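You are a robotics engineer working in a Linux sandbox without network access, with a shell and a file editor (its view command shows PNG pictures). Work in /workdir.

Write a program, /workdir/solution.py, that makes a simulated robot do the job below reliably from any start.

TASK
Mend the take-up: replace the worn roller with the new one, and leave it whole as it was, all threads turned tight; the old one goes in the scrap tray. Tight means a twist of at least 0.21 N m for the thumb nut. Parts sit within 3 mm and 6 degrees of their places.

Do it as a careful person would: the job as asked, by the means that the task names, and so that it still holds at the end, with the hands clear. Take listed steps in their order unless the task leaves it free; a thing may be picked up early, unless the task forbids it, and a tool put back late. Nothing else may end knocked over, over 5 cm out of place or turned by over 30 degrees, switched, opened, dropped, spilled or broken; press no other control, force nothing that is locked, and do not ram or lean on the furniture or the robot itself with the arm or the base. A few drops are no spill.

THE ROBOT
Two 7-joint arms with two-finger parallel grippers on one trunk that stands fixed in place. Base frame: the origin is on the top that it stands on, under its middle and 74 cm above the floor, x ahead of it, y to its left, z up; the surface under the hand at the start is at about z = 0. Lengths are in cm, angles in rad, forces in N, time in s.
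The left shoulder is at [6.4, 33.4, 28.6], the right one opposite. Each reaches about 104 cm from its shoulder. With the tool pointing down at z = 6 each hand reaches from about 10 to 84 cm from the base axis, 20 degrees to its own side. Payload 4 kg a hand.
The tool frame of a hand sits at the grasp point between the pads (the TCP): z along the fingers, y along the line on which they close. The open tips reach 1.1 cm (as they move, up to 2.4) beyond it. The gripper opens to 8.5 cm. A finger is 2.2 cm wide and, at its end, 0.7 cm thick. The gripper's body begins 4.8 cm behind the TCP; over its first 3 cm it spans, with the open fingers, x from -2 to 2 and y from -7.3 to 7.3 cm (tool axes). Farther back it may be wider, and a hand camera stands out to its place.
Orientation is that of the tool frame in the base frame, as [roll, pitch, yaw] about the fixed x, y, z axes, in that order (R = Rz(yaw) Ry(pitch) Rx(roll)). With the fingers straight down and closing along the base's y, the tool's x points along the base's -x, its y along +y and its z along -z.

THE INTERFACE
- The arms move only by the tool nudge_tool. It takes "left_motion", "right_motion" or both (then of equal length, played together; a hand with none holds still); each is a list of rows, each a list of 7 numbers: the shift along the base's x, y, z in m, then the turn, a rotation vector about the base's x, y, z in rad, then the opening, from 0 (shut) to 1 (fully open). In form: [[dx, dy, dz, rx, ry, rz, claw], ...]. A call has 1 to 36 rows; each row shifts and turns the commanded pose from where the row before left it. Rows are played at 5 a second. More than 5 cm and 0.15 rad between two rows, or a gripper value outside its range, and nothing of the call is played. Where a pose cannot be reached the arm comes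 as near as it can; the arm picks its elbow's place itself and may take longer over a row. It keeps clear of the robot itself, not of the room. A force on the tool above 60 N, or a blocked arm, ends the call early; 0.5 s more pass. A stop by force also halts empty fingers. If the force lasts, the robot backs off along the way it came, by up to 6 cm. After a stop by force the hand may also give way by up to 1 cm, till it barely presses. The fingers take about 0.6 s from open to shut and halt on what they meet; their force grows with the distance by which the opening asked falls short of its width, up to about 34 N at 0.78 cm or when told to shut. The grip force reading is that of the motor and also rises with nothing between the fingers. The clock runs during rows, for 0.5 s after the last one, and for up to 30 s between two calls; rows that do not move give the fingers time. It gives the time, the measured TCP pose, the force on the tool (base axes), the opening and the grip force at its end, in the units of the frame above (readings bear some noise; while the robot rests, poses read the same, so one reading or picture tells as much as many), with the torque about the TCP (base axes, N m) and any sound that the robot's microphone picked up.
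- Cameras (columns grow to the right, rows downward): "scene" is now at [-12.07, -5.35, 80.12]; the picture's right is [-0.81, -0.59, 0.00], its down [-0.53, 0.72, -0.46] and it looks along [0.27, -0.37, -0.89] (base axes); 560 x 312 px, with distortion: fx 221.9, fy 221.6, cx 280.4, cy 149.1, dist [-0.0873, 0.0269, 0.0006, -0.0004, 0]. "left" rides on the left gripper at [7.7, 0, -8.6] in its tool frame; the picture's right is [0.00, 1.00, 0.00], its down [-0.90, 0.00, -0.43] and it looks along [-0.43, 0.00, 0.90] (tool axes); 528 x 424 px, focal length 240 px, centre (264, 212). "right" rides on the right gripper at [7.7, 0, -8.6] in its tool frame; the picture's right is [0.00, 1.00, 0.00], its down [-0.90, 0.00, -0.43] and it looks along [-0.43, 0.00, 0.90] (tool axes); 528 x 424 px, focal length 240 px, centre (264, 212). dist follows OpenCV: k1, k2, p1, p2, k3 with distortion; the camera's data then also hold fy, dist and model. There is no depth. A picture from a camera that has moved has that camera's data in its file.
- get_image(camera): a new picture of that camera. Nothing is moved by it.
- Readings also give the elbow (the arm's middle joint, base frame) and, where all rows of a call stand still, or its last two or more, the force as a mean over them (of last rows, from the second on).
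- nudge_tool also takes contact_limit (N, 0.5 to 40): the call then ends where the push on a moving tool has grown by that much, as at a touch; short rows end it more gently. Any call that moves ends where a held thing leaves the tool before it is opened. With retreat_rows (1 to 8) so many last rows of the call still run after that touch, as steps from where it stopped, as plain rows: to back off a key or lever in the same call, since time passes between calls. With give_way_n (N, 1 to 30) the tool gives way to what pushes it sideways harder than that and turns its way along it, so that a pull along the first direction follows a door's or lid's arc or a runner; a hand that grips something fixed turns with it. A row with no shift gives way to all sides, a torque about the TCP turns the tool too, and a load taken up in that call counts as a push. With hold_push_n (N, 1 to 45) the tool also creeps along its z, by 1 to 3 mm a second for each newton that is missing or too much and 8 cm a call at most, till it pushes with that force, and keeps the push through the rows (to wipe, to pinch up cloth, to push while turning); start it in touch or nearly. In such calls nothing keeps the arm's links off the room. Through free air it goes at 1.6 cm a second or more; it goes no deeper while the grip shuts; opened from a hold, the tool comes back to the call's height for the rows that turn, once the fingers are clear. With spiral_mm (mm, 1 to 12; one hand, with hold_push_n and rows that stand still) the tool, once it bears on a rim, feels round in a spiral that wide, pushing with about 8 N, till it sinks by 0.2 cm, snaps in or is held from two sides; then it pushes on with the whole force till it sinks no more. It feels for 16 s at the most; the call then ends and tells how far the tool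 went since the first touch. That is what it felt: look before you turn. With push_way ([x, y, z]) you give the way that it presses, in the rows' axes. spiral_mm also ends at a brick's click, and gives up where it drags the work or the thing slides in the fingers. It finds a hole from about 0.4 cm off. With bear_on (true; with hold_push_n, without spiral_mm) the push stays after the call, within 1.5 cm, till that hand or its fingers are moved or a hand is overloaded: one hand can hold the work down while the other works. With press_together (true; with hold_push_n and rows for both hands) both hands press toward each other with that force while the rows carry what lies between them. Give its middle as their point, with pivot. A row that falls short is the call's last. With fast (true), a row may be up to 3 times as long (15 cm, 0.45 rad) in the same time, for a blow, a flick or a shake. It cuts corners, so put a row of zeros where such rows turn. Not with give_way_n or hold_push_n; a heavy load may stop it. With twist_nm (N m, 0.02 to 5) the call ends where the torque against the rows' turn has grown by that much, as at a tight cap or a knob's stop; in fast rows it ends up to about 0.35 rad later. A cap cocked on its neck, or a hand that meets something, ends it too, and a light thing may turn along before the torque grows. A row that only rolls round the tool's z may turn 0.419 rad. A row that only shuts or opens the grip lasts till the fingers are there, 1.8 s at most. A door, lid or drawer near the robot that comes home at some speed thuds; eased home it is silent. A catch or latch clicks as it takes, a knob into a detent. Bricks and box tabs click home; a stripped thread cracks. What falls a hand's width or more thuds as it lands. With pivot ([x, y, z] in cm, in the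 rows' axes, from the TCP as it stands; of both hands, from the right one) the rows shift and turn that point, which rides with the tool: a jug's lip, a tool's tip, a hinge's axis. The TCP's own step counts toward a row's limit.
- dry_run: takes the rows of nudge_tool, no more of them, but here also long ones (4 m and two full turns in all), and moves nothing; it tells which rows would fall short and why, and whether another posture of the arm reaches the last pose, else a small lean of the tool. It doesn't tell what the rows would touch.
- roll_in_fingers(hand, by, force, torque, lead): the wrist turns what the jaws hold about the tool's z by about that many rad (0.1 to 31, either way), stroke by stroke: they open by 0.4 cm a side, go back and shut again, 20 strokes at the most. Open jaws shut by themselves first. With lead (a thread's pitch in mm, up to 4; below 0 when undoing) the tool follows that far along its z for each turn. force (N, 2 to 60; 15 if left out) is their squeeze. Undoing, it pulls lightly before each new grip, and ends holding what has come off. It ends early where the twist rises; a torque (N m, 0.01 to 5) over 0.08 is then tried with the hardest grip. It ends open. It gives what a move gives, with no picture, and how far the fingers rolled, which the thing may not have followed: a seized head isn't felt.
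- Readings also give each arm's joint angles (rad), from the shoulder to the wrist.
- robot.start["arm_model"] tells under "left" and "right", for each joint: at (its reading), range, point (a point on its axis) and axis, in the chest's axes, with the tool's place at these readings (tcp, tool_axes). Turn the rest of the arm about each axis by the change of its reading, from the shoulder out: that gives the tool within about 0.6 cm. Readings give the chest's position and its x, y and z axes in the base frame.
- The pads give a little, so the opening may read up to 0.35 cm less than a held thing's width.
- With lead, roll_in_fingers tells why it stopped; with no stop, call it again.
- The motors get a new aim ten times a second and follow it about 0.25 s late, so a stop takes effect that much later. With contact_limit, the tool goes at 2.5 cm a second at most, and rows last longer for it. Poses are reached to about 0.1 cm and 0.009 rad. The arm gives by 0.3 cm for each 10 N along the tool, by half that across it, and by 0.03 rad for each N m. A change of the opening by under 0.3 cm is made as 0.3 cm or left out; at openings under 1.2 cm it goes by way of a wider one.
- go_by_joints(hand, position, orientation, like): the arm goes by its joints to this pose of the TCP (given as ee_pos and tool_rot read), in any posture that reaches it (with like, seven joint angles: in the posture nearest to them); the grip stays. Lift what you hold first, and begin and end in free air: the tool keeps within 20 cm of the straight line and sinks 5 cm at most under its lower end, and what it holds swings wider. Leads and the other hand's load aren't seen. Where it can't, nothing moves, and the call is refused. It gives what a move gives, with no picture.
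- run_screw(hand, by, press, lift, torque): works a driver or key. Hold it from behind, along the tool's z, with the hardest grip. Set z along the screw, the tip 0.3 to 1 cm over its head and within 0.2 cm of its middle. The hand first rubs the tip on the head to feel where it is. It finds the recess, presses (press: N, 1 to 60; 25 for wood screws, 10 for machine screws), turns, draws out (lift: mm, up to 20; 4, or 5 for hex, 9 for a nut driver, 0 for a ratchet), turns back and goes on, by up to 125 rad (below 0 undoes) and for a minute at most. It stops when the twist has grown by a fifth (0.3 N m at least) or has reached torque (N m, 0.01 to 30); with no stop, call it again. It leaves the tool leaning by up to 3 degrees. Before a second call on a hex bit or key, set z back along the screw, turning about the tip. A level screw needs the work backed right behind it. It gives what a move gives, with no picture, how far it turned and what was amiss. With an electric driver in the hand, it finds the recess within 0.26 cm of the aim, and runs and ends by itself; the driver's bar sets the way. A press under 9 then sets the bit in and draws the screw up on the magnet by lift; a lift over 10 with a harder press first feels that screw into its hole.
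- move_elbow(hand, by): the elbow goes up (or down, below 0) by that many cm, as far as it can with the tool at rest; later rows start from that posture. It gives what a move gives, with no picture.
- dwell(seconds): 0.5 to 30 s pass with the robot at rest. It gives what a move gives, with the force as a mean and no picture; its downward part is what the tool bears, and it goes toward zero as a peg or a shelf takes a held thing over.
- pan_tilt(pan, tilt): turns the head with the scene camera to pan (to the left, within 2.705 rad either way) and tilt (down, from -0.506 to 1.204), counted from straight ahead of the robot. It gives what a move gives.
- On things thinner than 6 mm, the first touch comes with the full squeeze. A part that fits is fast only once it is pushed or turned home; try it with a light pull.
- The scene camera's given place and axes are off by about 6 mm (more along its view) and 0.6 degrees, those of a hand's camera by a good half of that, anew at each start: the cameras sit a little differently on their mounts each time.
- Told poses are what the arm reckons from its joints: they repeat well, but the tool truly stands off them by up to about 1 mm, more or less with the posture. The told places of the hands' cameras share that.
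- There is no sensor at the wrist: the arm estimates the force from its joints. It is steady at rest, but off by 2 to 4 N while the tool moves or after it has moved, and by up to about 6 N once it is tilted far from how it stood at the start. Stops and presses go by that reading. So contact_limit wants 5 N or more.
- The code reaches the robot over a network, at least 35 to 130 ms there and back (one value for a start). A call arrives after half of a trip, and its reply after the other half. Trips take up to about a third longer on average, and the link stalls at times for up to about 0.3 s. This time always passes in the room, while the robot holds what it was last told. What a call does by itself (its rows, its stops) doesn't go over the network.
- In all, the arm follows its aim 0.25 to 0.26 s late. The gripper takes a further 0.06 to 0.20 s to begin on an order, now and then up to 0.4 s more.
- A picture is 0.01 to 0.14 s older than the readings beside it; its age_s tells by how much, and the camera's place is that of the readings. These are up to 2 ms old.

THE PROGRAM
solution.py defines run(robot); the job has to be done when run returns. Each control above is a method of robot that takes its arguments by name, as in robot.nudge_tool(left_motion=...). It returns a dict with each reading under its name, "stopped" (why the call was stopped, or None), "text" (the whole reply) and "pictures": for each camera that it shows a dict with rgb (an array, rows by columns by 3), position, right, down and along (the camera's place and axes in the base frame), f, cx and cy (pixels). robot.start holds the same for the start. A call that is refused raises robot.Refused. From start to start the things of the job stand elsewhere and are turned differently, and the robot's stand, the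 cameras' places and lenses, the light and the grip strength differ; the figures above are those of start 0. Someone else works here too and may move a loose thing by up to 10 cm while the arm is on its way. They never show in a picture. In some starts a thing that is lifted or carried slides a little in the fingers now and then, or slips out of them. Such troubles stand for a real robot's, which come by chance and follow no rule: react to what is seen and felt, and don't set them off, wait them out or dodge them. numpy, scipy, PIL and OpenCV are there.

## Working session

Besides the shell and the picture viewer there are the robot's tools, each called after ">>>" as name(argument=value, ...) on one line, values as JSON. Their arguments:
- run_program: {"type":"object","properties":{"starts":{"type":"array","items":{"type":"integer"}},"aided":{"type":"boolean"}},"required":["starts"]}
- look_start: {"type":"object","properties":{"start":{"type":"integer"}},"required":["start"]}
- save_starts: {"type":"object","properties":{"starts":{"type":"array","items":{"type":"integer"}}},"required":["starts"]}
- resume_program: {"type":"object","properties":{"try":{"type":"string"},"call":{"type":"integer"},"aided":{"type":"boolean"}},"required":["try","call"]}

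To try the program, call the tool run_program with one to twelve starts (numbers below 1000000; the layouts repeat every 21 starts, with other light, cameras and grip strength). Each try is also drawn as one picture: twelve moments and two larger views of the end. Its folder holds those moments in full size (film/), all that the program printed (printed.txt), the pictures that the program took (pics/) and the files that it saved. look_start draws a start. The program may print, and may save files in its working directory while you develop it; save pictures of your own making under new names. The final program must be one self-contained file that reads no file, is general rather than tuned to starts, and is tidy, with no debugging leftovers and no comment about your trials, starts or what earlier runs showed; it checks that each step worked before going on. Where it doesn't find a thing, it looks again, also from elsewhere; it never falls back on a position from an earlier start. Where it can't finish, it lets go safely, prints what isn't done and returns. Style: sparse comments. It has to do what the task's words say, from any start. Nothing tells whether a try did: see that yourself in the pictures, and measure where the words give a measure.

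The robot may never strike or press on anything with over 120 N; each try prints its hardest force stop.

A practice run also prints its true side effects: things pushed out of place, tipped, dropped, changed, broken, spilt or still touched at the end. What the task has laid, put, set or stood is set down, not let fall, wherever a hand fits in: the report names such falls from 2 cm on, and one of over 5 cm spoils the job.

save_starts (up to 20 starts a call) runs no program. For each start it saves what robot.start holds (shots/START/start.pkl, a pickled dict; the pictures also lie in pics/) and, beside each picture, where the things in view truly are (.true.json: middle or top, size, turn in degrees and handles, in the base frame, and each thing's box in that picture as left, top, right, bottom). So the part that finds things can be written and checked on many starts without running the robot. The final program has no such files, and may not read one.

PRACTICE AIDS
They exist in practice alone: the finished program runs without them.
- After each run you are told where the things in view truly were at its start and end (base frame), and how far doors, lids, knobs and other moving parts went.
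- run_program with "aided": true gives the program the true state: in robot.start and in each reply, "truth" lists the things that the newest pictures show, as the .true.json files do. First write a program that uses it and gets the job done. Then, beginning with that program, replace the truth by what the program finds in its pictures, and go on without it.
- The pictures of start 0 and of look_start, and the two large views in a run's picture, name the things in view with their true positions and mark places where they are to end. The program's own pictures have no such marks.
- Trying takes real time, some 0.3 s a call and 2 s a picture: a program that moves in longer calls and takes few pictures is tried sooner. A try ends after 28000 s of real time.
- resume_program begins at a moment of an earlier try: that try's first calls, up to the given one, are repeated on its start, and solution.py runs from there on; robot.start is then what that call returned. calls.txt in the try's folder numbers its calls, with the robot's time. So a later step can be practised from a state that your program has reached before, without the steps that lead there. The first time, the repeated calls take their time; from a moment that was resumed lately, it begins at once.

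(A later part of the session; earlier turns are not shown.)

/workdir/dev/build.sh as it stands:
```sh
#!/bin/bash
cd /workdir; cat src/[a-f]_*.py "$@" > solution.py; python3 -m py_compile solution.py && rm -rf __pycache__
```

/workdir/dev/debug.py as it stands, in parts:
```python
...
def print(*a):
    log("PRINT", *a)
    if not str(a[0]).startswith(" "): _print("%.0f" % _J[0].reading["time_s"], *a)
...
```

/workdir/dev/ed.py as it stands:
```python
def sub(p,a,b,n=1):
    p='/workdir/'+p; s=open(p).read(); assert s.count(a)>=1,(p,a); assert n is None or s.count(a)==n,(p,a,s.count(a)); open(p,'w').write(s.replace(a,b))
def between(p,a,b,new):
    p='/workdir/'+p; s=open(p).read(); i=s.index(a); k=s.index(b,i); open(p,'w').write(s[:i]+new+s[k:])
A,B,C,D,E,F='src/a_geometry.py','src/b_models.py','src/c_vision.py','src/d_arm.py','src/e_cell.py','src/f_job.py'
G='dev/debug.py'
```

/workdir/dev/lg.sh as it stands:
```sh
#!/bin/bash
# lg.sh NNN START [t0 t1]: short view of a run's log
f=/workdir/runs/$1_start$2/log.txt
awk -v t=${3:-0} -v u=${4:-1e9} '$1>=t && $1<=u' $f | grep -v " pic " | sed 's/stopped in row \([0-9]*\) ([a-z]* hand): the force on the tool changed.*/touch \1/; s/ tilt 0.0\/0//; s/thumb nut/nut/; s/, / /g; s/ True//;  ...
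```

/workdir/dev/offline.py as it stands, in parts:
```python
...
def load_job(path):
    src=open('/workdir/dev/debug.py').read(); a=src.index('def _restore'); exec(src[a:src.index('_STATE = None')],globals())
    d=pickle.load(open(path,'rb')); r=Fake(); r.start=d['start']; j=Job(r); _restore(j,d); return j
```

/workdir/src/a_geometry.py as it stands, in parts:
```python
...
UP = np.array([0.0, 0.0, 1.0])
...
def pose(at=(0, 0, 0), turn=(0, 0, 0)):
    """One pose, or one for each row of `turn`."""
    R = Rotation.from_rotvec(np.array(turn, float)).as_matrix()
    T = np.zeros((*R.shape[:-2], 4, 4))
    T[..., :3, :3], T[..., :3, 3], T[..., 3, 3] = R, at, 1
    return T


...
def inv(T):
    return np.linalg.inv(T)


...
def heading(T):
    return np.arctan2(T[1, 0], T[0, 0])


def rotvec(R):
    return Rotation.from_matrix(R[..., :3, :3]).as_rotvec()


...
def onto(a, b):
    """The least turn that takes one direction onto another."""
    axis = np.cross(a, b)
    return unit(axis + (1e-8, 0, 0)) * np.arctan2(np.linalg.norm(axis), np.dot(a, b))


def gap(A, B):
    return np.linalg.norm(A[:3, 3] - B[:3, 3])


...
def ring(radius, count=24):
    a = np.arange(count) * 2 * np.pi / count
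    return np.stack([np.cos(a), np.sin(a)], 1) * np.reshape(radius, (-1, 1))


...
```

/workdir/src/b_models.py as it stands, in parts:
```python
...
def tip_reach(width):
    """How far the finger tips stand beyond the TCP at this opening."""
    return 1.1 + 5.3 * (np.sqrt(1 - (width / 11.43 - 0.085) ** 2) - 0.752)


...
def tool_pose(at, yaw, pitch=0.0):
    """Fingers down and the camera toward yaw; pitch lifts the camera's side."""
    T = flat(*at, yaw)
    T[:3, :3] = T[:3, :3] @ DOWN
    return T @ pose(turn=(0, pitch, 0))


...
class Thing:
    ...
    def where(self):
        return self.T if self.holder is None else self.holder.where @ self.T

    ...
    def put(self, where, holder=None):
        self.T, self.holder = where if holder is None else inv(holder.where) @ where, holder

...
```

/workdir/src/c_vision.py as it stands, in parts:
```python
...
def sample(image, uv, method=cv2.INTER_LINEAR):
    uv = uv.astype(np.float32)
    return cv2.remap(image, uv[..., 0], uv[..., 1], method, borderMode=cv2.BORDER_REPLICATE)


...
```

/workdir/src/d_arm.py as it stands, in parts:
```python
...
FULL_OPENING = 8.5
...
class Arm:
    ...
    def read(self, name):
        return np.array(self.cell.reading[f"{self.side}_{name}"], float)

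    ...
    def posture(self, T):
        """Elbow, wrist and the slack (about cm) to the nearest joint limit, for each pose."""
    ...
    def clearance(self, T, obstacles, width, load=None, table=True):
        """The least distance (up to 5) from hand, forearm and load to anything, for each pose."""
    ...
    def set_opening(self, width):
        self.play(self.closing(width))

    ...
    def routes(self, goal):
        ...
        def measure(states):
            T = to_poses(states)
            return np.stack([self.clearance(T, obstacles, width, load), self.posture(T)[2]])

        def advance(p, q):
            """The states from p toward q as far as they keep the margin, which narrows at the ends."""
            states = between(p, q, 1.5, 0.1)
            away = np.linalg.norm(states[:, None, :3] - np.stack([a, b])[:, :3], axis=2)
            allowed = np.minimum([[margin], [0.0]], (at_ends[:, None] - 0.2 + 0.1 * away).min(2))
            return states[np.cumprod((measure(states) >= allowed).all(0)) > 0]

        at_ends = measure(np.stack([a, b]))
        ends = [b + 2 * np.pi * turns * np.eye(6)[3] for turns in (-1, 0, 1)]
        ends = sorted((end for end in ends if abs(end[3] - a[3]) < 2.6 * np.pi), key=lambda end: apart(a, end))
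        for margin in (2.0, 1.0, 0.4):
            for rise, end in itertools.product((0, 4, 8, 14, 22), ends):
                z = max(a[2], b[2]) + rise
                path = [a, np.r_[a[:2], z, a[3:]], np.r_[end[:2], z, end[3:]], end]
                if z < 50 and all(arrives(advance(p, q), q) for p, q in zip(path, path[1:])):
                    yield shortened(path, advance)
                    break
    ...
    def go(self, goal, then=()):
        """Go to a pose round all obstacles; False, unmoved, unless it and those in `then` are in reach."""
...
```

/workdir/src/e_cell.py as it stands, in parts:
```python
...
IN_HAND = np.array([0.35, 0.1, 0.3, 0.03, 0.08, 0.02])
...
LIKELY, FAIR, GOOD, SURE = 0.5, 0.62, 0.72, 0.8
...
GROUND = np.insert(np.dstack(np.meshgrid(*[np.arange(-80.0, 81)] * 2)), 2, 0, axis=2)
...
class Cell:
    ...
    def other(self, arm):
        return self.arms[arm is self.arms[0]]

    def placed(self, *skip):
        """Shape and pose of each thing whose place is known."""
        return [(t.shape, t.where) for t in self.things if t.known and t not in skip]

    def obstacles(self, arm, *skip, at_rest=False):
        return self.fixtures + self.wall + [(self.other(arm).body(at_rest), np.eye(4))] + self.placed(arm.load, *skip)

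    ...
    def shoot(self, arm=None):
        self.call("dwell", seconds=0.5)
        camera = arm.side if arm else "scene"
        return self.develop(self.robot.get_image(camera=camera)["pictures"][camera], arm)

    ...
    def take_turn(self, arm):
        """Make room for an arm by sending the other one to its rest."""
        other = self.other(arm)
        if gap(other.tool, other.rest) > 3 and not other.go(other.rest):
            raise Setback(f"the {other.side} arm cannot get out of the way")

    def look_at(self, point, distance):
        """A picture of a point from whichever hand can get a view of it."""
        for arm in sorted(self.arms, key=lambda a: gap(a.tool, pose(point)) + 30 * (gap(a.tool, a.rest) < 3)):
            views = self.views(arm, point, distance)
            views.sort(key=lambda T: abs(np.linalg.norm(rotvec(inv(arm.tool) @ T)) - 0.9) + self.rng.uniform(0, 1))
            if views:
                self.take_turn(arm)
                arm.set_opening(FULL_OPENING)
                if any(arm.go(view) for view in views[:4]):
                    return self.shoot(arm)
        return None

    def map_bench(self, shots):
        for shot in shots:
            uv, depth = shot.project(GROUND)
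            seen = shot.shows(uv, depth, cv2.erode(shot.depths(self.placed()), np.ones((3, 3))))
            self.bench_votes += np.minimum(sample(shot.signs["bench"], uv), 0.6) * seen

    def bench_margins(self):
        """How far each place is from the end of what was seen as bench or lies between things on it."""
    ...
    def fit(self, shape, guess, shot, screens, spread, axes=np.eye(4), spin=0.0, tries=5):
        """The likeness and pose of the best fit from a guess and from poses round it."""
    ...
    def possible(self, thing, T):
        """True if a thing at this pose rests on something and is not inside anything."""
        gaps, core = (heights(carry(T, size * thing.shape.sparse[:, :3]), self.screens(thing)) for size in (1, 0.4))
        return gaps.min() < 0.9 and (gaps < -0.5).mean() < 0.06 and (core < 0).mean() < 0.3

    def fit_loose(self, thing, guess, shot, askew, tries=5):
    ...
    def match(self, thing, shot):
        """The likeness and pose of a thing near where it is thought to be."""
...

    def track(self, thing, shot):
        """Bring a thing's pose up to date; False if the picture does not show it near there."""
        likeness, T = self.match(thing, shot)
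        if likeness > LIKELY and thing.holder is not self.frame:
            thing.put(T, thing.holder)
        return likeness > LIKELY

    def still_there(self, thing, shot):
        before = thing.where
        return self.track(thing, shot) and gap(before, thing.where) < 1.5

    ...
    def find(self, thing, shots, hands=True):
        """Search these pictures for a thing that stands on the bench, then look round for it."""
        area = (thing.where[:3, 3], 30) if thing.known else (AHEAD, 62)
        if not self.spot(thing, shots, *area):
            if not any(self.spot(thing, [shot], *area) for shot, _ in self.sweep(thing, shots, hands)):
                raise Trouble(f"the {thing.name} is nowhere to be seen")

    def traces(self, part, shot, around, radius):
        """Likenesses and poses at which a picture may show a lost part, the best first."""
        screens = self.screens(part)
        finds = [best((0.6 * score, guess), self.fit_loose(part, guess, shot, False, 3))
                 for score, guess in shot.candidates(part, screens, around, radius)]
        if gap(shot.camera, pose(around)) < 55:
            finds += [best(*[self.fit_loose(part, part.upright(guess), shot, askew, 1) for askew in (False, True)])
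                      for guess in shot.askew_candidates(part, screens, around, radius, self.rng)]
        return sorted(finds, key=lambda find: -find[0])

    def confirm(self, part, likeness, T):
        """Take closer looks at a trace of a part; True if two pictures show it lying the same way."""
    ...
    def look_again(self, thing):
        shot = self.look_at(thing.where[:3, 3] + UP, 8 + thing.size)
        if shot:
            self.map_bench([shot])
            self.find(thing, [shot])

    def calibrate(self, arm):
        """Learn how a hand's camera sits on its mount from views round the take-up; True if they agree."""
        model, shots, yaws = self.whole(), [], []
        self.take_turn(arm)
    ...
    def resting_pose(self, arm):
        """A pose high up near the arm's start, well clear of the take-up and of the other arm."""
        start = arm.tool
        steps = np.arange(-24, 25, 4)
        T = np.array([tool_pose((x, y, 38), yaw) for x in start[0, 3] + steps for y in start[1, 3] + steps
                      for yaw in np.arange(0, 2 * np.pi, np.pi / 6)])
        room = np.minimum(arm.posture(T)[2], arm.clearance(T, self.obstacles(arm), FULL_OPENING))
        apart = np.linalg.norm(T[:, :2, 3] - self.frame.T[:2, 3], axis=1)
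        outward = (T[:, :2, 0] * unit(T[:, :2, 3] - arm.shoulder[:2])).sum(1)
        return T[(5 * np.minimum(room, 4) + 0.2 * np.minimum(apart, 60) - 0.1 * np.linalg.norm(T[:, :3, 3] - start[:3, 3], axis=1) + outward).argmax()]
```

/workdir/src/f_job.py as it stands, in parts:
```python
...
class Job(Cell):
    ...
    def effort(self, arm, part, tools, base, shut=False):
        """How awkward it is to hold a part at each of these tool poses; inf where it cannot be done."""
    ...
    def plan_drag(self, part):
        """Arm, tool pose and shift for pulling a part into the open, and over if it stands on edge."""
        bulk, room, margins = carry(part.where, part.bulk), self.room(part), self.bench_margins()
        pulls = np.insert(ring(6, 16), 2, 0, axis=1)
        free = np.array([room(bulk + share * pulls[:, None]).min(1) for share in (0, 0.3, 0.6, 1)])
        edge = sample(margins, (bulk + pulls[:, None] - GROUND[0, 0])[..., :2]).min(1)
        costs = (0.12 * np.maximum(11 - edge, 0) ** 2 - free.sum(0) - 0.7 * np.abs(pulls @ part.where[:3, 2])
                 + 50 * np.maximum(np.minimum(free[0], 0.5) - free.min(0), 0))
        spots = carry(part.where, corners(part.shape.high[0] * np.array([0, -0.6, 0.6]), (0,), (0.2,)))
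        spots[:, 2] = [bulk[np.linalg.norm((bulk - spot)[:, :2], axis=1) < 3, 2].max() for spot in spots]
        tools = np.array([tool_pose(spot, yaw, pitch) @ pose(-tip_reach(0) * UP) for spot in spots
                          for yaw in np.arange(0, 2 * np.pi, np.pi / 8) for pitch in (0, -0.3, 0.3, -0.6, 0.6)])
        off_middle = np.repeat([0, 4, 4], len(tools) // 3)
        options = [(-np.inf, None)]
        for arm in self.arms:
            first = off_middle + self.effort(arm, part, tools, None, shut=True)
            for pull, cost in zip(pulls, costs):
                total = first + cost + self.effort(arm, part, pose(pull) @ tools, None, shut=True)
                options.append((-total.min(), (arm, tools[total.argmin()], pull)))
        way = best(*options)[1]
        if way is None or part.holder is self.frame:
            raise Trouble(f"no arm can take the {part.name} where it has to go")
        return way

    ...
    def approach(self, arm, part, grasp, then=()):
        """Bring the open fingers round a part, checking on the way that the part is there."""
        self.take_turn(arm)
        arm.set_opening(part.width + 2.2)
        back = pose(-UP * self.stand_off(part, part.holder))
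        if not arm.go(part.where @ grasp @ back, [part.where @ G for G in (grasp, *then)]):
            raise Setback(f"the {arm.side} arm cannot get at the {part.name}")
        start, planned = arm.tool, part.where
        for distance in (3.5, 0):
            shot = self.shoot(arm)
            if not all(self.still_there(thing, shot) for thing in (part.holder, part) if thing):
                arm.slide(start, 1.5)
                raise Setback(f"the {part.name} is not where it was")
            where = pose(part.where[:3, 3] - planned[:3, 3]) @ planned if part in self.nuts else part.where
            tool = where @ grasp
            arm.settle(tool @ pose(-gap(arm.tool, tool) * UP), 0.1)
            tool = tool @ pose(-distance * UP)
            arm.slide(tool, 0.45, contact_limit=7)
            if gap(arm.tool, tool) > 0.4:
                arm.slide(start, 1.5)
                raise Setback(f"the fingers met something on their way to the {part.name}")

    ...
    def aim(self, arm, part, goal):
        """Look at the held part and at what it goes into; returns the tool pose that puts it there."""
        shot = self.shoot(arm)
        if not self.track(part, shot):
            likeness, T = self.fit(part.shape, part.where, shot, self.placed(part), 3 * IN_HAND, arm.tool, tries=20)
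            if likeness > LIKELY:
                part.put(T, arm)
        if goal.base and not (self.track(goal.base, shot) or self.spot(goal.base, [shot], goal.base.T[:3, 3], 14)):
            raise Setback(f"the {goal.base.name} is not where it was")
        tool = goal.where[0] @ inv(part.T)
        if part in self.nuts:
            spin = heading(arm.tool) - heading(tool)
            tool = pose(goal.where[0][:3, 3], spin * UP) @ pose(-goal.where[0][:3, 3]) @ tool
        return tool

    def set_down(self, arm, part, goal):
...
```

View /tmp/m.png

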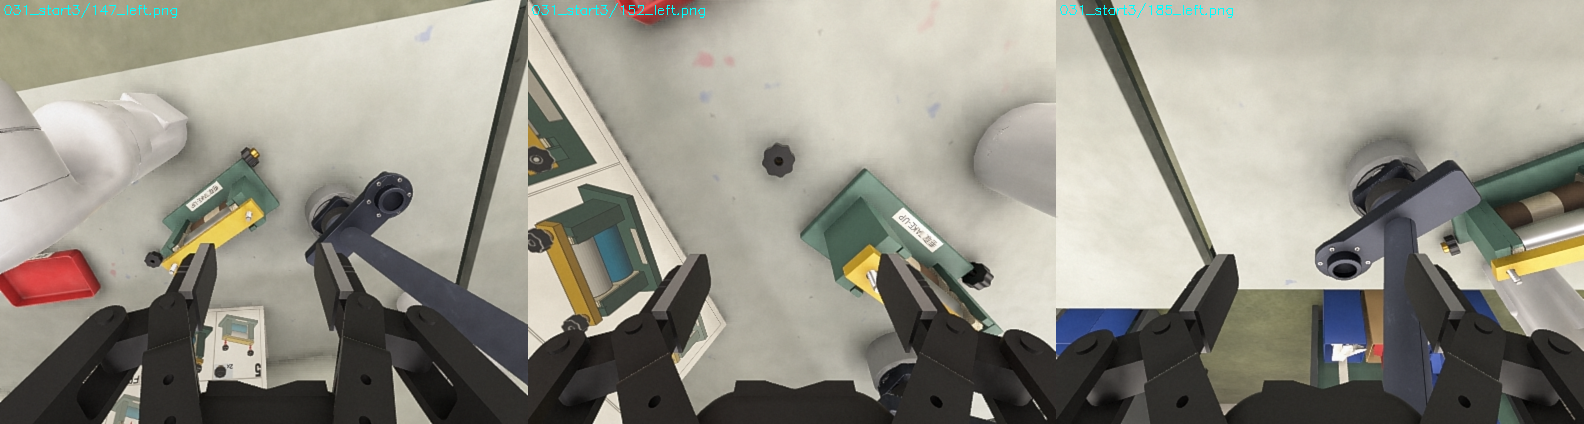

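```bash
cd /workdir && rm -rf /tmp/src_bak2 && cp -r src /tmp/src_bak2 && python3 - <<'EOF'
exec(open('dev/ed.py').read())
sub(D,'''            allowed = np.minimum([[margin], [0.0]], (at_ends[:, None] - 0.2 + 0.1 * away).min(2))
''','''            narrowed = at_ends - 0.2 + np.where(at_ends < 0, 0.3, 0.1) * away
            allowed = np.minimum([[margin], [0.0]], narrowed.min(2))
''')
sub(D,'''        at_ends = measure(np.stack([a, b]))
''','''        at_ends = measure(np.stack([a, b]))[:, None]
        if at_ends[..., 1].min() < -0.4:
            return
''')
sub(E,'''        if likeness > LIKELY and thing.holder is not self.frame:
            thing.put(T, thing.holder)
''','''        if thing in self.nuts:
            T = pose(T[:3, 3], onto(thing.where[:3, 2], T[:3, 2])) @ pose(turn=rotvec(thing.where))
        if likeness > LIKELY and thing.holder is not self.frame:
            thing.put(T, thing.holder)
''')
sub(F,'''        start, planned = arm.tool, part.where
        for distance in (3.5, 0):''','''        start = arm.tool
        for distance in (3.5, 0):''')
sub(F,'''            where = pose(part.where[:3, 3] - planned[:3, 3]) @ planned if part in self.nuts else part.where
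            tool = where @ grasp
''','''            tool = part.where @ grasp
''')
sub(F,'''        tool = goal.where[0] @ inv(part.T)
        if part in self.nuts:
            spin = heading(arm.tool) - heading(tool)
            tool = pose(goal.where[0][:3, 3], spin * UP) @ pose(-goal.where[0][:3, 3]) @ tool
        return tool
''','''        return goal.where[0] @ inv(part.T)
''')
sub(F,'''        if not self.track(part, shot):
            likeness, T = self.fit(part.shape, part.where, shot, self.placed(part), 3 * IN_HAND, arm.tool, tries=20)
            if likeness > LIKELY:
                part.put(T, arm)
''','''        if not self.track(part, shot):
            self.note(part, *self.fit(part.shape, part.where, shot, self.placed(part), 3 * IN_HAND, arm.tool, tries=20))
''')
between(E,'    def track(self, thing, shot):','    def still_there','''    def note(self, thing, likeness, T):
        """Take a likely pose for true. A nut's turn about its own axis is of no account."""
        if thing in self.nuts:
            T = pose(T[:3, 3], onto(thing.where[:3, 2], T[:3, 2])) @ pose(turn=rotvec(thing.where))
        if likeness > LIKELY and thing.holder is not self.frame:
            thing.put(T, thing.holder)
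        return likeness > LIKELY

    def track(self, thing, shot):
        """Bring a thing's pose up to date; False if the picture does not show it near there."""
        return self.note(thing, *self.match(thing, shot))

''')
between(E,'    def look_at(self, point, distance):','    def map_bench','''    def look_at(self, point, distance):
        """A picture of a point from whichever hand can get a view of it, from farther off if need be."""
        arms = sorted(self.arms, key=lambda a: gap(a.tool, pose(point)) + 30 * (gap(a.tool, a.rest) < 3))
        for farther, arm in itertools.product((0, 6, 14), arms):
            views = self.views(arm, point, distance + farther)
            views.sort(key=lambda T: abs(np.linalg.norm(rotvec(inv(arm.tool) @ T)) - 0.9) + self.rng.uniform(0, 1))
            if views:
                self.take_turn(arm)
                arm.set_opening(FULL_OPENING)
                if any(arm.go(view) for view in views[:4]):
                    return self.shoot(arm)
        return None

''')
sub(E,'''        return gaps.min() < 0.9 and (gaps < -0.5).mean() < 0.06 and (core < 0).mean() < 0.3
''','''        alone = all(gap(T, other.where) > 2.8 for other in self.parts if other.known and other is not thing)
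        return alone and gaps.min() < 0.9 and (gaps < -0.5).mean() < 0.06 and (core < 0).mean() < 0.3
''')
sub(E,'''        return sorted(finds, key=lambda find: -find[0])

    def confirm''','''        self.map_bench([shot])
        bench = cv2.morphologyEx(self.bench_margins(), cv2.MORPH_CLOSE, np.ones((9, 9)))
        return sorted(((likeness, T) for likeness, T in finds if np.linalg.norm((T[:3, 3] - around)[:2]) < radius
                       and sample(bench, (T[:3, 3] - GROUND[0, 0])[None, None, :2]) > 0), key=lambda find: -find[0])

    def confirm''')
EOF
grep -n "alone" src/e_cell.py; cat dev/t_spot.py; cat dev/offline.py
```

```text
147:        alone = all(gap(T, other.where) > 2.8 for other in self.parts if other.known and other is not thing)
148:        return alone and gaps.min() < 0.9 and (gaps < -0.5).mean() < 0.06 and (core < 0).mean() < 0.3
exec(open('/workdir/dev/offline.py').read())
import re
def cases(run):
    f=sorted(glob.glob(f'/workdir/runs/{run}/pics/*.png'),key=lambda p:int(os.path.basename(p).split('_')[0]))
    lines=open(f'/workdir/runs/{run}/log.txt').read().split('\n'); L=[i for i,l in enumerate(lines) if ' pic ' in l]; f=f[len(f)-len(L):]
    TR=[json.loads(l) for l in open(f'/workdir/runs/{run}/truth.jsonl')]
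    for i,l in enumerate(lines):
        m=re.search(r'TROUBLE call (\d+) the (.*) (was dropped|slipped)',l)
        if not m: continue
        end=next((k for k in range(i+1,len(lines)) if 'PLAN' in lines[k] or 'TROUBLE' in lines[k] or 'STEP' in lines[k] or 'NUT' in lines[k] or 'DRAG' in lines[k]),len(lines))
        yield m[1],m[2],[(lines[k].split()[0],p,t) for k,p,t in zip(L,f,TR) if i<k<end]
def shot_of(j,p,t):
    side='right' in p; s=hand_shot(p,t['widths'][side],j.arms[side].camera_fix)
    s.robot=cv2.erode(s.depths(j.fixtures),np.ones((3,3))); return s
def votes(self,j,part,T):
    shape=part.shape; layers = self.layers(shape, T); seen = self.shows(self.grid, layers.min(0), self.depths(j.screens(part)))
    v=[self.signs[c][v, u] for c, (u, v) in zip(shape.colours[layers.argmin(0)[seen]], self.grid[seen]) if c]
    return '%.2f/%.2f'%(np.mean(v or [0]),len(self.edges(shape,T,j.screens(part))[0])/len(shape.rows))
if __name__=='__main__':
  for run in sys.argv[1:]:
    for call,name,pp in cases(run):
        for tm,p,t in pp:
            if 'scene' in p: continue
            j=load_job(f'/workdir/runs/{run}/trouble{call}.pkl'); part=next(x for x in j.parts if x.name==name); around=part.where[:3,3]
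            tr=[o for o in t['truth'] if 'centre' in o and o['name'] in name and min([np.linalg.norm(x.where[:3,3]-o['centre']) for x in j.nuts if x is not part])>1]
            s=shot_of(j,p,t); t0=time.time(); r=j.traces(part,s,around,30) if not os.environ.get('NEAR') or not tr else j.traces(part,s,np.array(tr[0]['centre'])+(1,1,0),6); c=np.array(tr[0]['centre']) if tr else np.zeros(3)
            good=[x for x in r if np.linalg.norm(x[1][:3,3]-c)<2]; bad=[x for x in r if np.linalg.norm(x[1][:3,3]-c)>=3]
            f=lambda x:'%.2f %s %.0f'%(x[0],np.round(x[1][:3,3]-c,1),np.degrees(np.arccos(np.clip(x[1][2,2],-1,1))))
            print(run,tm,name[:6],c,tr and tr[0].get('tilt'),'| ok',[f(x) for x in good[:1]+[g for g in good if abs(g[1][2,2]-good[0][1][2,2])>0.3][:1]],'| false',['%.2f %s'%(x[0],x[1][:3,3].round()) for x in bad[:1]],'v',[votes(s,j,part,x[1]) for x in good[:1]+bad[:1]],flush=True)
import json,pickle,glob,os,sys,time
for f in('a_geometry','b_models','c_vision'):
    if os.path.exists(f'/workdir/src/{f}.py'): exec(compile(open(f'/workdir/src/{f}.py').read(),f,'exec'))
MOUNT=np.eye(4); MOUNT[:3,:3]=Rotation.from_matrix(np.array([[0,1,0],[-0.9026,0,-0.4305],[-0.4305,0,0.9026]]).T).as_matrix(); MOUNT[:3,3]=[7.7,0,-8.6]
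def picture(path):
    d=json.load(open(path[:-3]+'json')); d['rgb']=cv2.imread(path)[...,::-1].copy(); return d
def campose(d):
    T=np.eye(4); T[:3,:3]=Rotation.from_matrix(np.array([d['right'],d['down'],d['along']]).T).as_matrix(); T[:3,3]=d['position']; return T
def truth(st):
    out={}
    for c in('scene','left','right'):
        for o in json.load(open(f'/workdir/shots/{st}/pics/000_{c}.true.json'))['things']:
            if 'centre' in o: out[o['name']]=flat(*o['centre'][:2],o['centre'][2] if o['name'] in('new roller','bridge bar') else 0,np.radians(o['yaw']))
    out.setdefault('scrap tray',flat(25.8,-31,0,-np.pi/2) if st in(8,19) else flat(47.2,-39,0,-np.pi/4))
    return out
exec(compile(open('/workdir/src/d_arm.py').read(),'d_arm','exec'))
class Fake: pass
def fake_cell(st):
    c=Fake(); c.robot=Fake(); c.robot.start=c.reading=pickle.load(open(f'/workdir/shots/{st}/start.pkl','rb'))
    c.arms={k:Arm(c,k) for k in('left','right')}; return c
MAST=mast_shape(); I4=np.eye(4)
def start_shots(st):
    c=fake_cell(st); out={}
    for cam,p in c.reading['pictures'].items():
        scr=[(MAST,I4)]+[(a.column,I4) for a in c.arms.values()]+[(gripper_shape(8.5),a.tool) if k==cam else (a.body(),I4) for k,a in c.arms.items()]
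        out[cam]=Shot(p,scr,I4); out[cam].rgb=p['rgb']
    return out
def hand_shot(path,width,fix=I4):
    p=picture(path); tool=campose(p)@inv(MOUNT); s=Shot(p,[(gripper_shape(round(width,1)),tool),(MAST,I4)],fix); s.tool=tool; s.rgb=p['rgb']; return s
def overlay(shot,items,sc=2,screens=()):
    im=cv2.resize((np.clip(shot.tone**2-0.02,0,1)*255).astype(np.uint8)[...,::-1].copy(),None,fx=sc,fy=sc,interpolation=cv2.INTER_CUBIC)
    for k,(sh,T) in enumerate(items):
        _,uv,n=shot.edges(sh,T,items[:k]+items[k+1:]+list(screens))
        for q in uv: cv2.circle(im,tuple(np.round(((q+0.5)*sc-0.5)*16).astype(int)),12,[(0,0,255),(255,0,0),(255,0,255),(0,255,255),(255,255,0),(0,255,0)][k%6],-1,cv2.LINE_AA,4)
    return im
def whole_shape():
    return joined([(frame_shape(),I4),(roller_shape('brown'),flat(0,0,3.7)),(roller_shape('shiny'),flat(0,0,7.9)),(bar_shape(),flat(0,0,10.7))]+[(nut_shape(),flat(s*7.5,0,12.4)) for s in(-1,1)])
for f in('e_cell','f_job'): exec(compile(open(f'/workdir/src/{f}.py').read(),f,'exec'))
def true_job(st):
    r=Fake(); r.start=pickle.load(open(f'/workdir/shots/{st}/start.pkl','rb')); j=Job(r); t=truth(st)
    j.leaflet.T,j.frame.T,j.tray.T,j.new.T=[t[k] for k in('take-up leaflet','take-up frame','scrap tray','new roller')]
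    j.wall=j.wall_behind(j.leaflet)
    for a in j.arms: a.rest=j.resting_pose(a)
    j.worker=max(j.arms,key=lambda arm:np.linalg.norm((arm.shoulder-j.frame.T[:3,3])[:2])); return j
def load_job(path):
    src=open('/workdir/dev/debug.py').read(); a=src.index('def _restore'); exec(src[a:src.index('_STATE = None')],globals())
    d=pickle.load(open(path,'rb')); r=Fake(); r.start=d['start']; j=Job(r); _restore(j,d); return j
```

```bash
cd /workdir && python3 - <<'EOF'
exec(open('dev/ed.py').read())
sub(E,'''        alone = all(gap(T, other.where) > 2.8 for other in self.parts if other.known and other is not thing)
''','''        alone = all(gap(T, nut.where) > 3 for nut in self.nuts if thing in self.nuts and nut is not thing)
''')
EOF
export OMP_NUM_THREADS=1 OPENBLAS_NUM_THREADS=1
ls runs/031_start3/*.pkl; cat > /tmp/t1.py <<'EOF'
exec(open('/workdir/dev/offline.py').read())
f=sorted(glob.glob('/workdir/runs/031_start3/trouble*.pkl'),key=lambda p:int(p.split('trouble')[1][:-4]))[-1]
j=load_job(f); part=j.nuts[1]; print(f,part.where.round(2), j.frame.T[:3,3], np.degrees(heading(j.frame.T)))
spot=part.where[:3,3]+(0,0,1.5)
for arm in j.arms:
    tools=np.array([tool_pose(spot, yaw, pitch) @ pose(-tip_reach(0) * UP) for yaw in np.arange(0, 2 * np.pi, np.pi / 8) for pitch in (0, -0.3, 0.3, -0.6, 0.6)])
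    sl=arm.posture(tools)[2]; ob=j.obstacles(arm,part,at_rest=True)
    cl=np.array([arm.clearance(tools,[o],0,table=False) for o in ob])
    k=np.argsort(-np.minimum(sl,cl.min(0)))[:3]
    print(arm.side,[(i//5,i%5,sl[i].round(1),cl[:,i].round(1)) for i in k])
    e=j.effort(arm,part,tools,None,shut=True); print((e<np.inf).sum())
    e=j.effort(arm,part,part.where@part.grasps,None); print('grasps',(e<np.inf).sum())
EOF
python3 /tmp/t1.py; dev/lg.sh 031 19 | grep -v "track.*True\|yaw L" | awk '$1>250' | cut -c1-170 | head -70
```

```text
runs/031_start3/state0.pkl
runs/031_start3/state1.pkl
runs/031_start3/state2.pkl
runs/031_start3/state9.pkl
runs/031_start3/trouble113.pkl
runs/031_start3/trouble238.pkl
runs/031_start3/trouble246.pkl
runs/031_start3/trouble63.pkl
/workdir/runs/031_start3/trouble246.pkl [[  0.09   0.22   0.97   0.14]
 [  0.37   0.9   -0.24 -18.12]
 [ -0.92   0.38  -0.     1.49]
 [  0.     0.     0.     1.  ]] [ 12.48528023 -16.86935664  -0.        ] 162.47234430283126
left [(np.int64(2), np.int64(2), np.float64(4.9), array([1.4, 5. , 1.5, 5. , 3.7, 5. , 0.9, 5. , 5. , 4.5, 4.6, 3.9, 5. ])), (np.int64(10), np.int64(1), np.float64(6.5), array([1.4, 5. , 1.5, 5. , 3.7, 5. , 0.9, 5. , 5. , 4.5, 4.6, 3.4, 5. ])), (np.int64(9), np.int64(0), np.float64(10.6), array([4.9, 5. , 2.5, 5. , 5. , 5. , 0.3, 5. , 5. , 4.2, 2.9, 1.2, 5. ]))]
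2
grasps 0
right [(np.int64(5), np.int64(1), np.float64(-0.1), array([ 1.5,  5. ,  5. ,  5. ,  5. ,  5. , -1.1,  5. ,  5. ,  3.2,  1.1,
       -1.2,  5. ])), (np.int64(3), np.int64(1), np.float64(-0.3), array([ 2.7,  5. ,  5. ,  5. ,  5. ,  5. , -0.5,  5. ,  5. ,  2.2, -0.2,
       -1.3,  5. ])), (np.int64(11), np.int64(2), np.float64(-1.6), array([ 4.7,  5. ,  5. ,  5. ,  5. ,  5. , -0.5,  5. ,  5. ,  2.2, -0.2,
       -1.3,  5. ]))]
0
grasps 0
 336.8 call 146 touch 4
 339.1  lift False 3.18 37.0
 346.2  lift 3.18 36.6
 353.4  track second nut L0.70 at [2.2 15.8 3.4] err [-0.1 -0.07 0.01] yaw 7.4 tilt 1.0/0 rel [-0.1 0.07 2.11]
 355.0 call 157 touch 10
 357.8  lower [0.04 0.02 0.01] [-1.5 0.1 1.0]
 361.8  track second nut L0.90 at [2.1 16.0 1.1] err [-0.05 -0.11 0.0] yaw 1.6 
 361.8 STEP 9 screw the second nut on tight call 161
 361.8 PLAN call 161 second nut right tilt 0.0 to [12.5 21.0 13.3] take-up 
 374.4  track second nut L0.83 at [2.0 16.0 1.1] err [-0.09 -0.07 0.0] yaw 0.7 
 378.7  track second nut L0.81 at [2.0 16.0 1.1] err [-0.11 -0.06 0.0] yaw 0.2 
 386.1  lift 3.18 36.7
 398.0  track second nut L0.89 at [12.2 21.0 15.4] err [-0.1 -0.01 -0.1] yaw -0.3 tilt 1.1/1 rel [-0.21 0.06 1.86]
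 398.0  track take-up L0.80 at [14.6 13.8 -0.0] err [-0.04 -0.08 -0.0] yaw 0.5 
 400.5  track second nut L0.89 at [12.6 21.1 14.5] err [-0.19 -0.09 -0.1] yaw 0.4 tilt 1.1/1 rel [-0.23 0.07 1.88]
 400.5  track take-up L0.80 at [14.5 13.8 -0.0] err [-0.06 -0.1 -0.0] yaw 0.5 
 403.1 call 185 touch 9
 405.5  lower [-0.05 0.1 -0.26] [-0.9 3.8 -0.1]
 409.4  track take-up L0.80 at [14.5 13.8 -0.0] err [-0.09 -0.11 -0.0] yaw 0.4 
 409.4  track second nut L0.89 at [12.6 21.0 13.3] err [-0.06 -0.15 0.2] yaw -1.6 rel [7.5 0.0 13.3 0.0 0.0 2.62]
 413.7  track take-up L0.84 at [14.5 13.8 -0.0] err [-0.08 -0.11 -0.0] yaw 0.4 
 413.7  track second nut L0.88 at [12.7 21.1 13.3] err [-0.05 -0.15 0.2] yaw -1.6 rel [7.5 0.0 13.3 0.0 0.0 2.62]
 418.0  track take-up L0.83 at [14.5 13.8 -0.0] err [-0.11 -0.12 -0.0] yaw 0.5 
 418.0  track second nut L0.86 at [12.6 21.0 13.3] err [-0.08 -0.16 0.2] yaw -1.5 rel [7.5 0.0 13.3 0.0 0.0 2.62]
 420.7 NUT call 198 stroke -68.0
 579.0 STEP 10 screw the first nut on tight call 277
 579.0 PLAN call 277 first nut right tilt 0.0 to [16.4 6.5 13.3] take-up 
 584.9  track first nut L0.91 at [26.1 -0.2 1.1] err [-0.12 -0.11 0.0] yaw -0.1 
 589.1  track first nut L0.86 at [26.1 -0.2 1.1] err [-0.09 -0.11 0.0] yaw -0.1 
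 596.0  lift 3.18 37.3
 596.0 call 291  ['heard: thud']
 598.3 DROP first nut go 5 at [26.1 -0.2 19.5]
 598.3 TROUBLE call 291 the first nut was dropped for practice
 598.3 PRINT Trying again: the first nut was dropped for practice.
 602.4  track first nut False L0.02 at [26.1 -0.2 19.5] err [-2.56 -4.56 18.39] yaw -5.1 tilt 0.2/180 
 602.4  traces ['0.75 [4.0 3.0 1.0] 0.5' '0.73 [29.0 4.0 1.0] -1.0' '0.73 [29.0 4.0 1.0] -1.0']
 615.7  traces ['0.77 [3.0 2.0 2.0] 0.0' '0.69 [3.0 2.0 1.0] -0.0' '0.66 [5.0 1.0 2.0] -0.0']
 636.0  traces ['0.77 [3.0 3.0 1.0] 0.0' '0.70 [4.0 3.0 2.0] 0.0' '0.62 [4.0 2.0 2.0] 0.0']
 648.0  traces ['0.36 [2.0 4.0 1.0] -0.0' '0.36 [3.0 3.0 1.0] 0.0' '0.36 [3.0 3.0 2.0] 0.0']
 657.5  traces ['0.80 [29.0 4.0 1.0] -1.0' '0.80 [29.0 4.0 1.0] -1.0' '0.80 [29.0 4.0 1.0] -1.0']
 657.5  HUNT first nut at [28.7 4.4 1.1] err [0.03 0.02 0.0] yaw 1.1 tilt 180.0/180  
 657.5 PLAN call 317 first nut right tilt 35.0 to [26.0 4.0 1.5] None 2
 674.3  track first nut L0.83 at [28.6 4.3 1.1] err [-0.07 -0.08 0.0] yaw 0.6 tilt 180.0/180 
 679.3  track first nut L0.87 at [28.6 4.3 1.1] err [-0.08 -0.09 0.0] yaw 0.6 tilt 180.0/180 
 686.2  lift 3.18 36.5
 696.4  track first nut L0.67 at [26.5 3.3 3.5] err [0.36 -0.77 -0.02] yaw -0.7 tilt 86.5/91 rel [0.71 0.03 1.24]
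 696.4 dry short: row 2 3 (row 2: joint 4 at its end (1 is at the shoulder); short by 0.7 cm and 0.314 rad; no clear posture rea
 696.4  go right False [25.0 4.0 5.0] off 1.59 elbow [45.0 -44.0 42.0]
 696.4 TROUBLE call 343 the right arm cannot bring the first nut to its place
 696.4 PRINT Trying again: the right arm cannot bring the first nut to its place.
 700.6  track first nut L0.71 at [28.2 1.5 3.7] err [0.36 -1.32 0.23] yaw -19.7 tilt 84.4/93 rel [0.95 0.02 0.73]
 700.6 dry short: row 8 (row 8: the arm would meet the robot's body; short by 2.1 cm and 0.0 rad; no clear posture reaches the la
 700.6 dry short: row 12 13 (row 12: the arm would meet the robot's body; short by 2.2 cm and 0.157 rad; no clear posture reache
 700.6 dry short: row 13 14 (row 13: the arm would meet the robot's body; short by 1.3 cm and 0.105 rad; no clear posture reache
 700.6 dry short: row 8 (row 8: the arm would meet the robot's body; short by 2.1 cm and 0.0 rad; no clear posture reaches the la
 700.6 dry short: row 12 13 (row 12: the arm would meet the robot's body; short by 2.7 cm and 0.157 rad; no clear posture reache
 700.6 dry short: row 6 7 8 9 10 (row 6: the arm would meet the robot's body; short by 1.5 cm and 0.227 rad; no clear posture
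 700.6  go right False [27.0 3.0 4.0] off 1.59 elbow [44.0 -44.0 44.0]
 700.6 TROUBLE call 353 the right arm cannot bring the first nut to its place
 705.8  track first nut L0.67 at [27.8 0.3 3.5] err [0.38 -0.93 0.22] yaw 12.0 tilt 90.5/100 rel [0.77 0.03 1.04]
 707.3 call 359 touch 5
 708.9  lower [0.04 0.01 0.51] [-1.5 1.2 0.7]
 713.0  track first nut False L0.43 at [28.0 0.0 2.0] err [1.04 -0.29 0.41] yaw -5.2 tilt 89.9/90 
 713.0 TROUBLE call 363 the first nut did not stay where it was put
 713.0 PRINT Trying again: the first nut did not stay where it was put.
 714.7  track first nut False L0.50 at [28.0 0.0 2.0] err [1.04 -0.29 0.41] yaw -5.2 tilt 89.9/90 
 714.7  traces ['0.76 [14.0 13.0 13.0] -0.0' '0.70 [17.0 10.0 14.0] 0.0' '0.65 [28.0 -1.0 2.0] -0.3']
 725.7  traces ['0.34 [9.0 14.0 3.0] 0.3' '0.30 [11.0 13.0 10.0] 0.3' '0.20 [14.0 17.0 1.0] 1.0']
 736.3  traces ['0.45 [17.0 11.0 10.0] -0.2' '0.44 [19.0 11.0 13.0] 0.2' '0.43 [19.0 11.0 13.0] 0.1']
 746.1  traces ['0.83 [27.0 0.0 2.0] 0.0' '0.83 [27.0 0.0 2.0] 0.0' '0.83 [27.0 0.0 2.0] 0.0']
```

```bash
cd /workdir && python3 - <<'EOF'
exec(open('dev/ed.py').read())
sub(F,'''        pulls = np.insert(ring(6, 16), 2, 0, axis=1)
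''','''        pulls = np.insert(np.vstack([ring(6, 16), ring(3, 12)]), 2, 0, axis=1)
''')
EOF
dev/build.sh dev/debug.py
```

```text
(no output)
```

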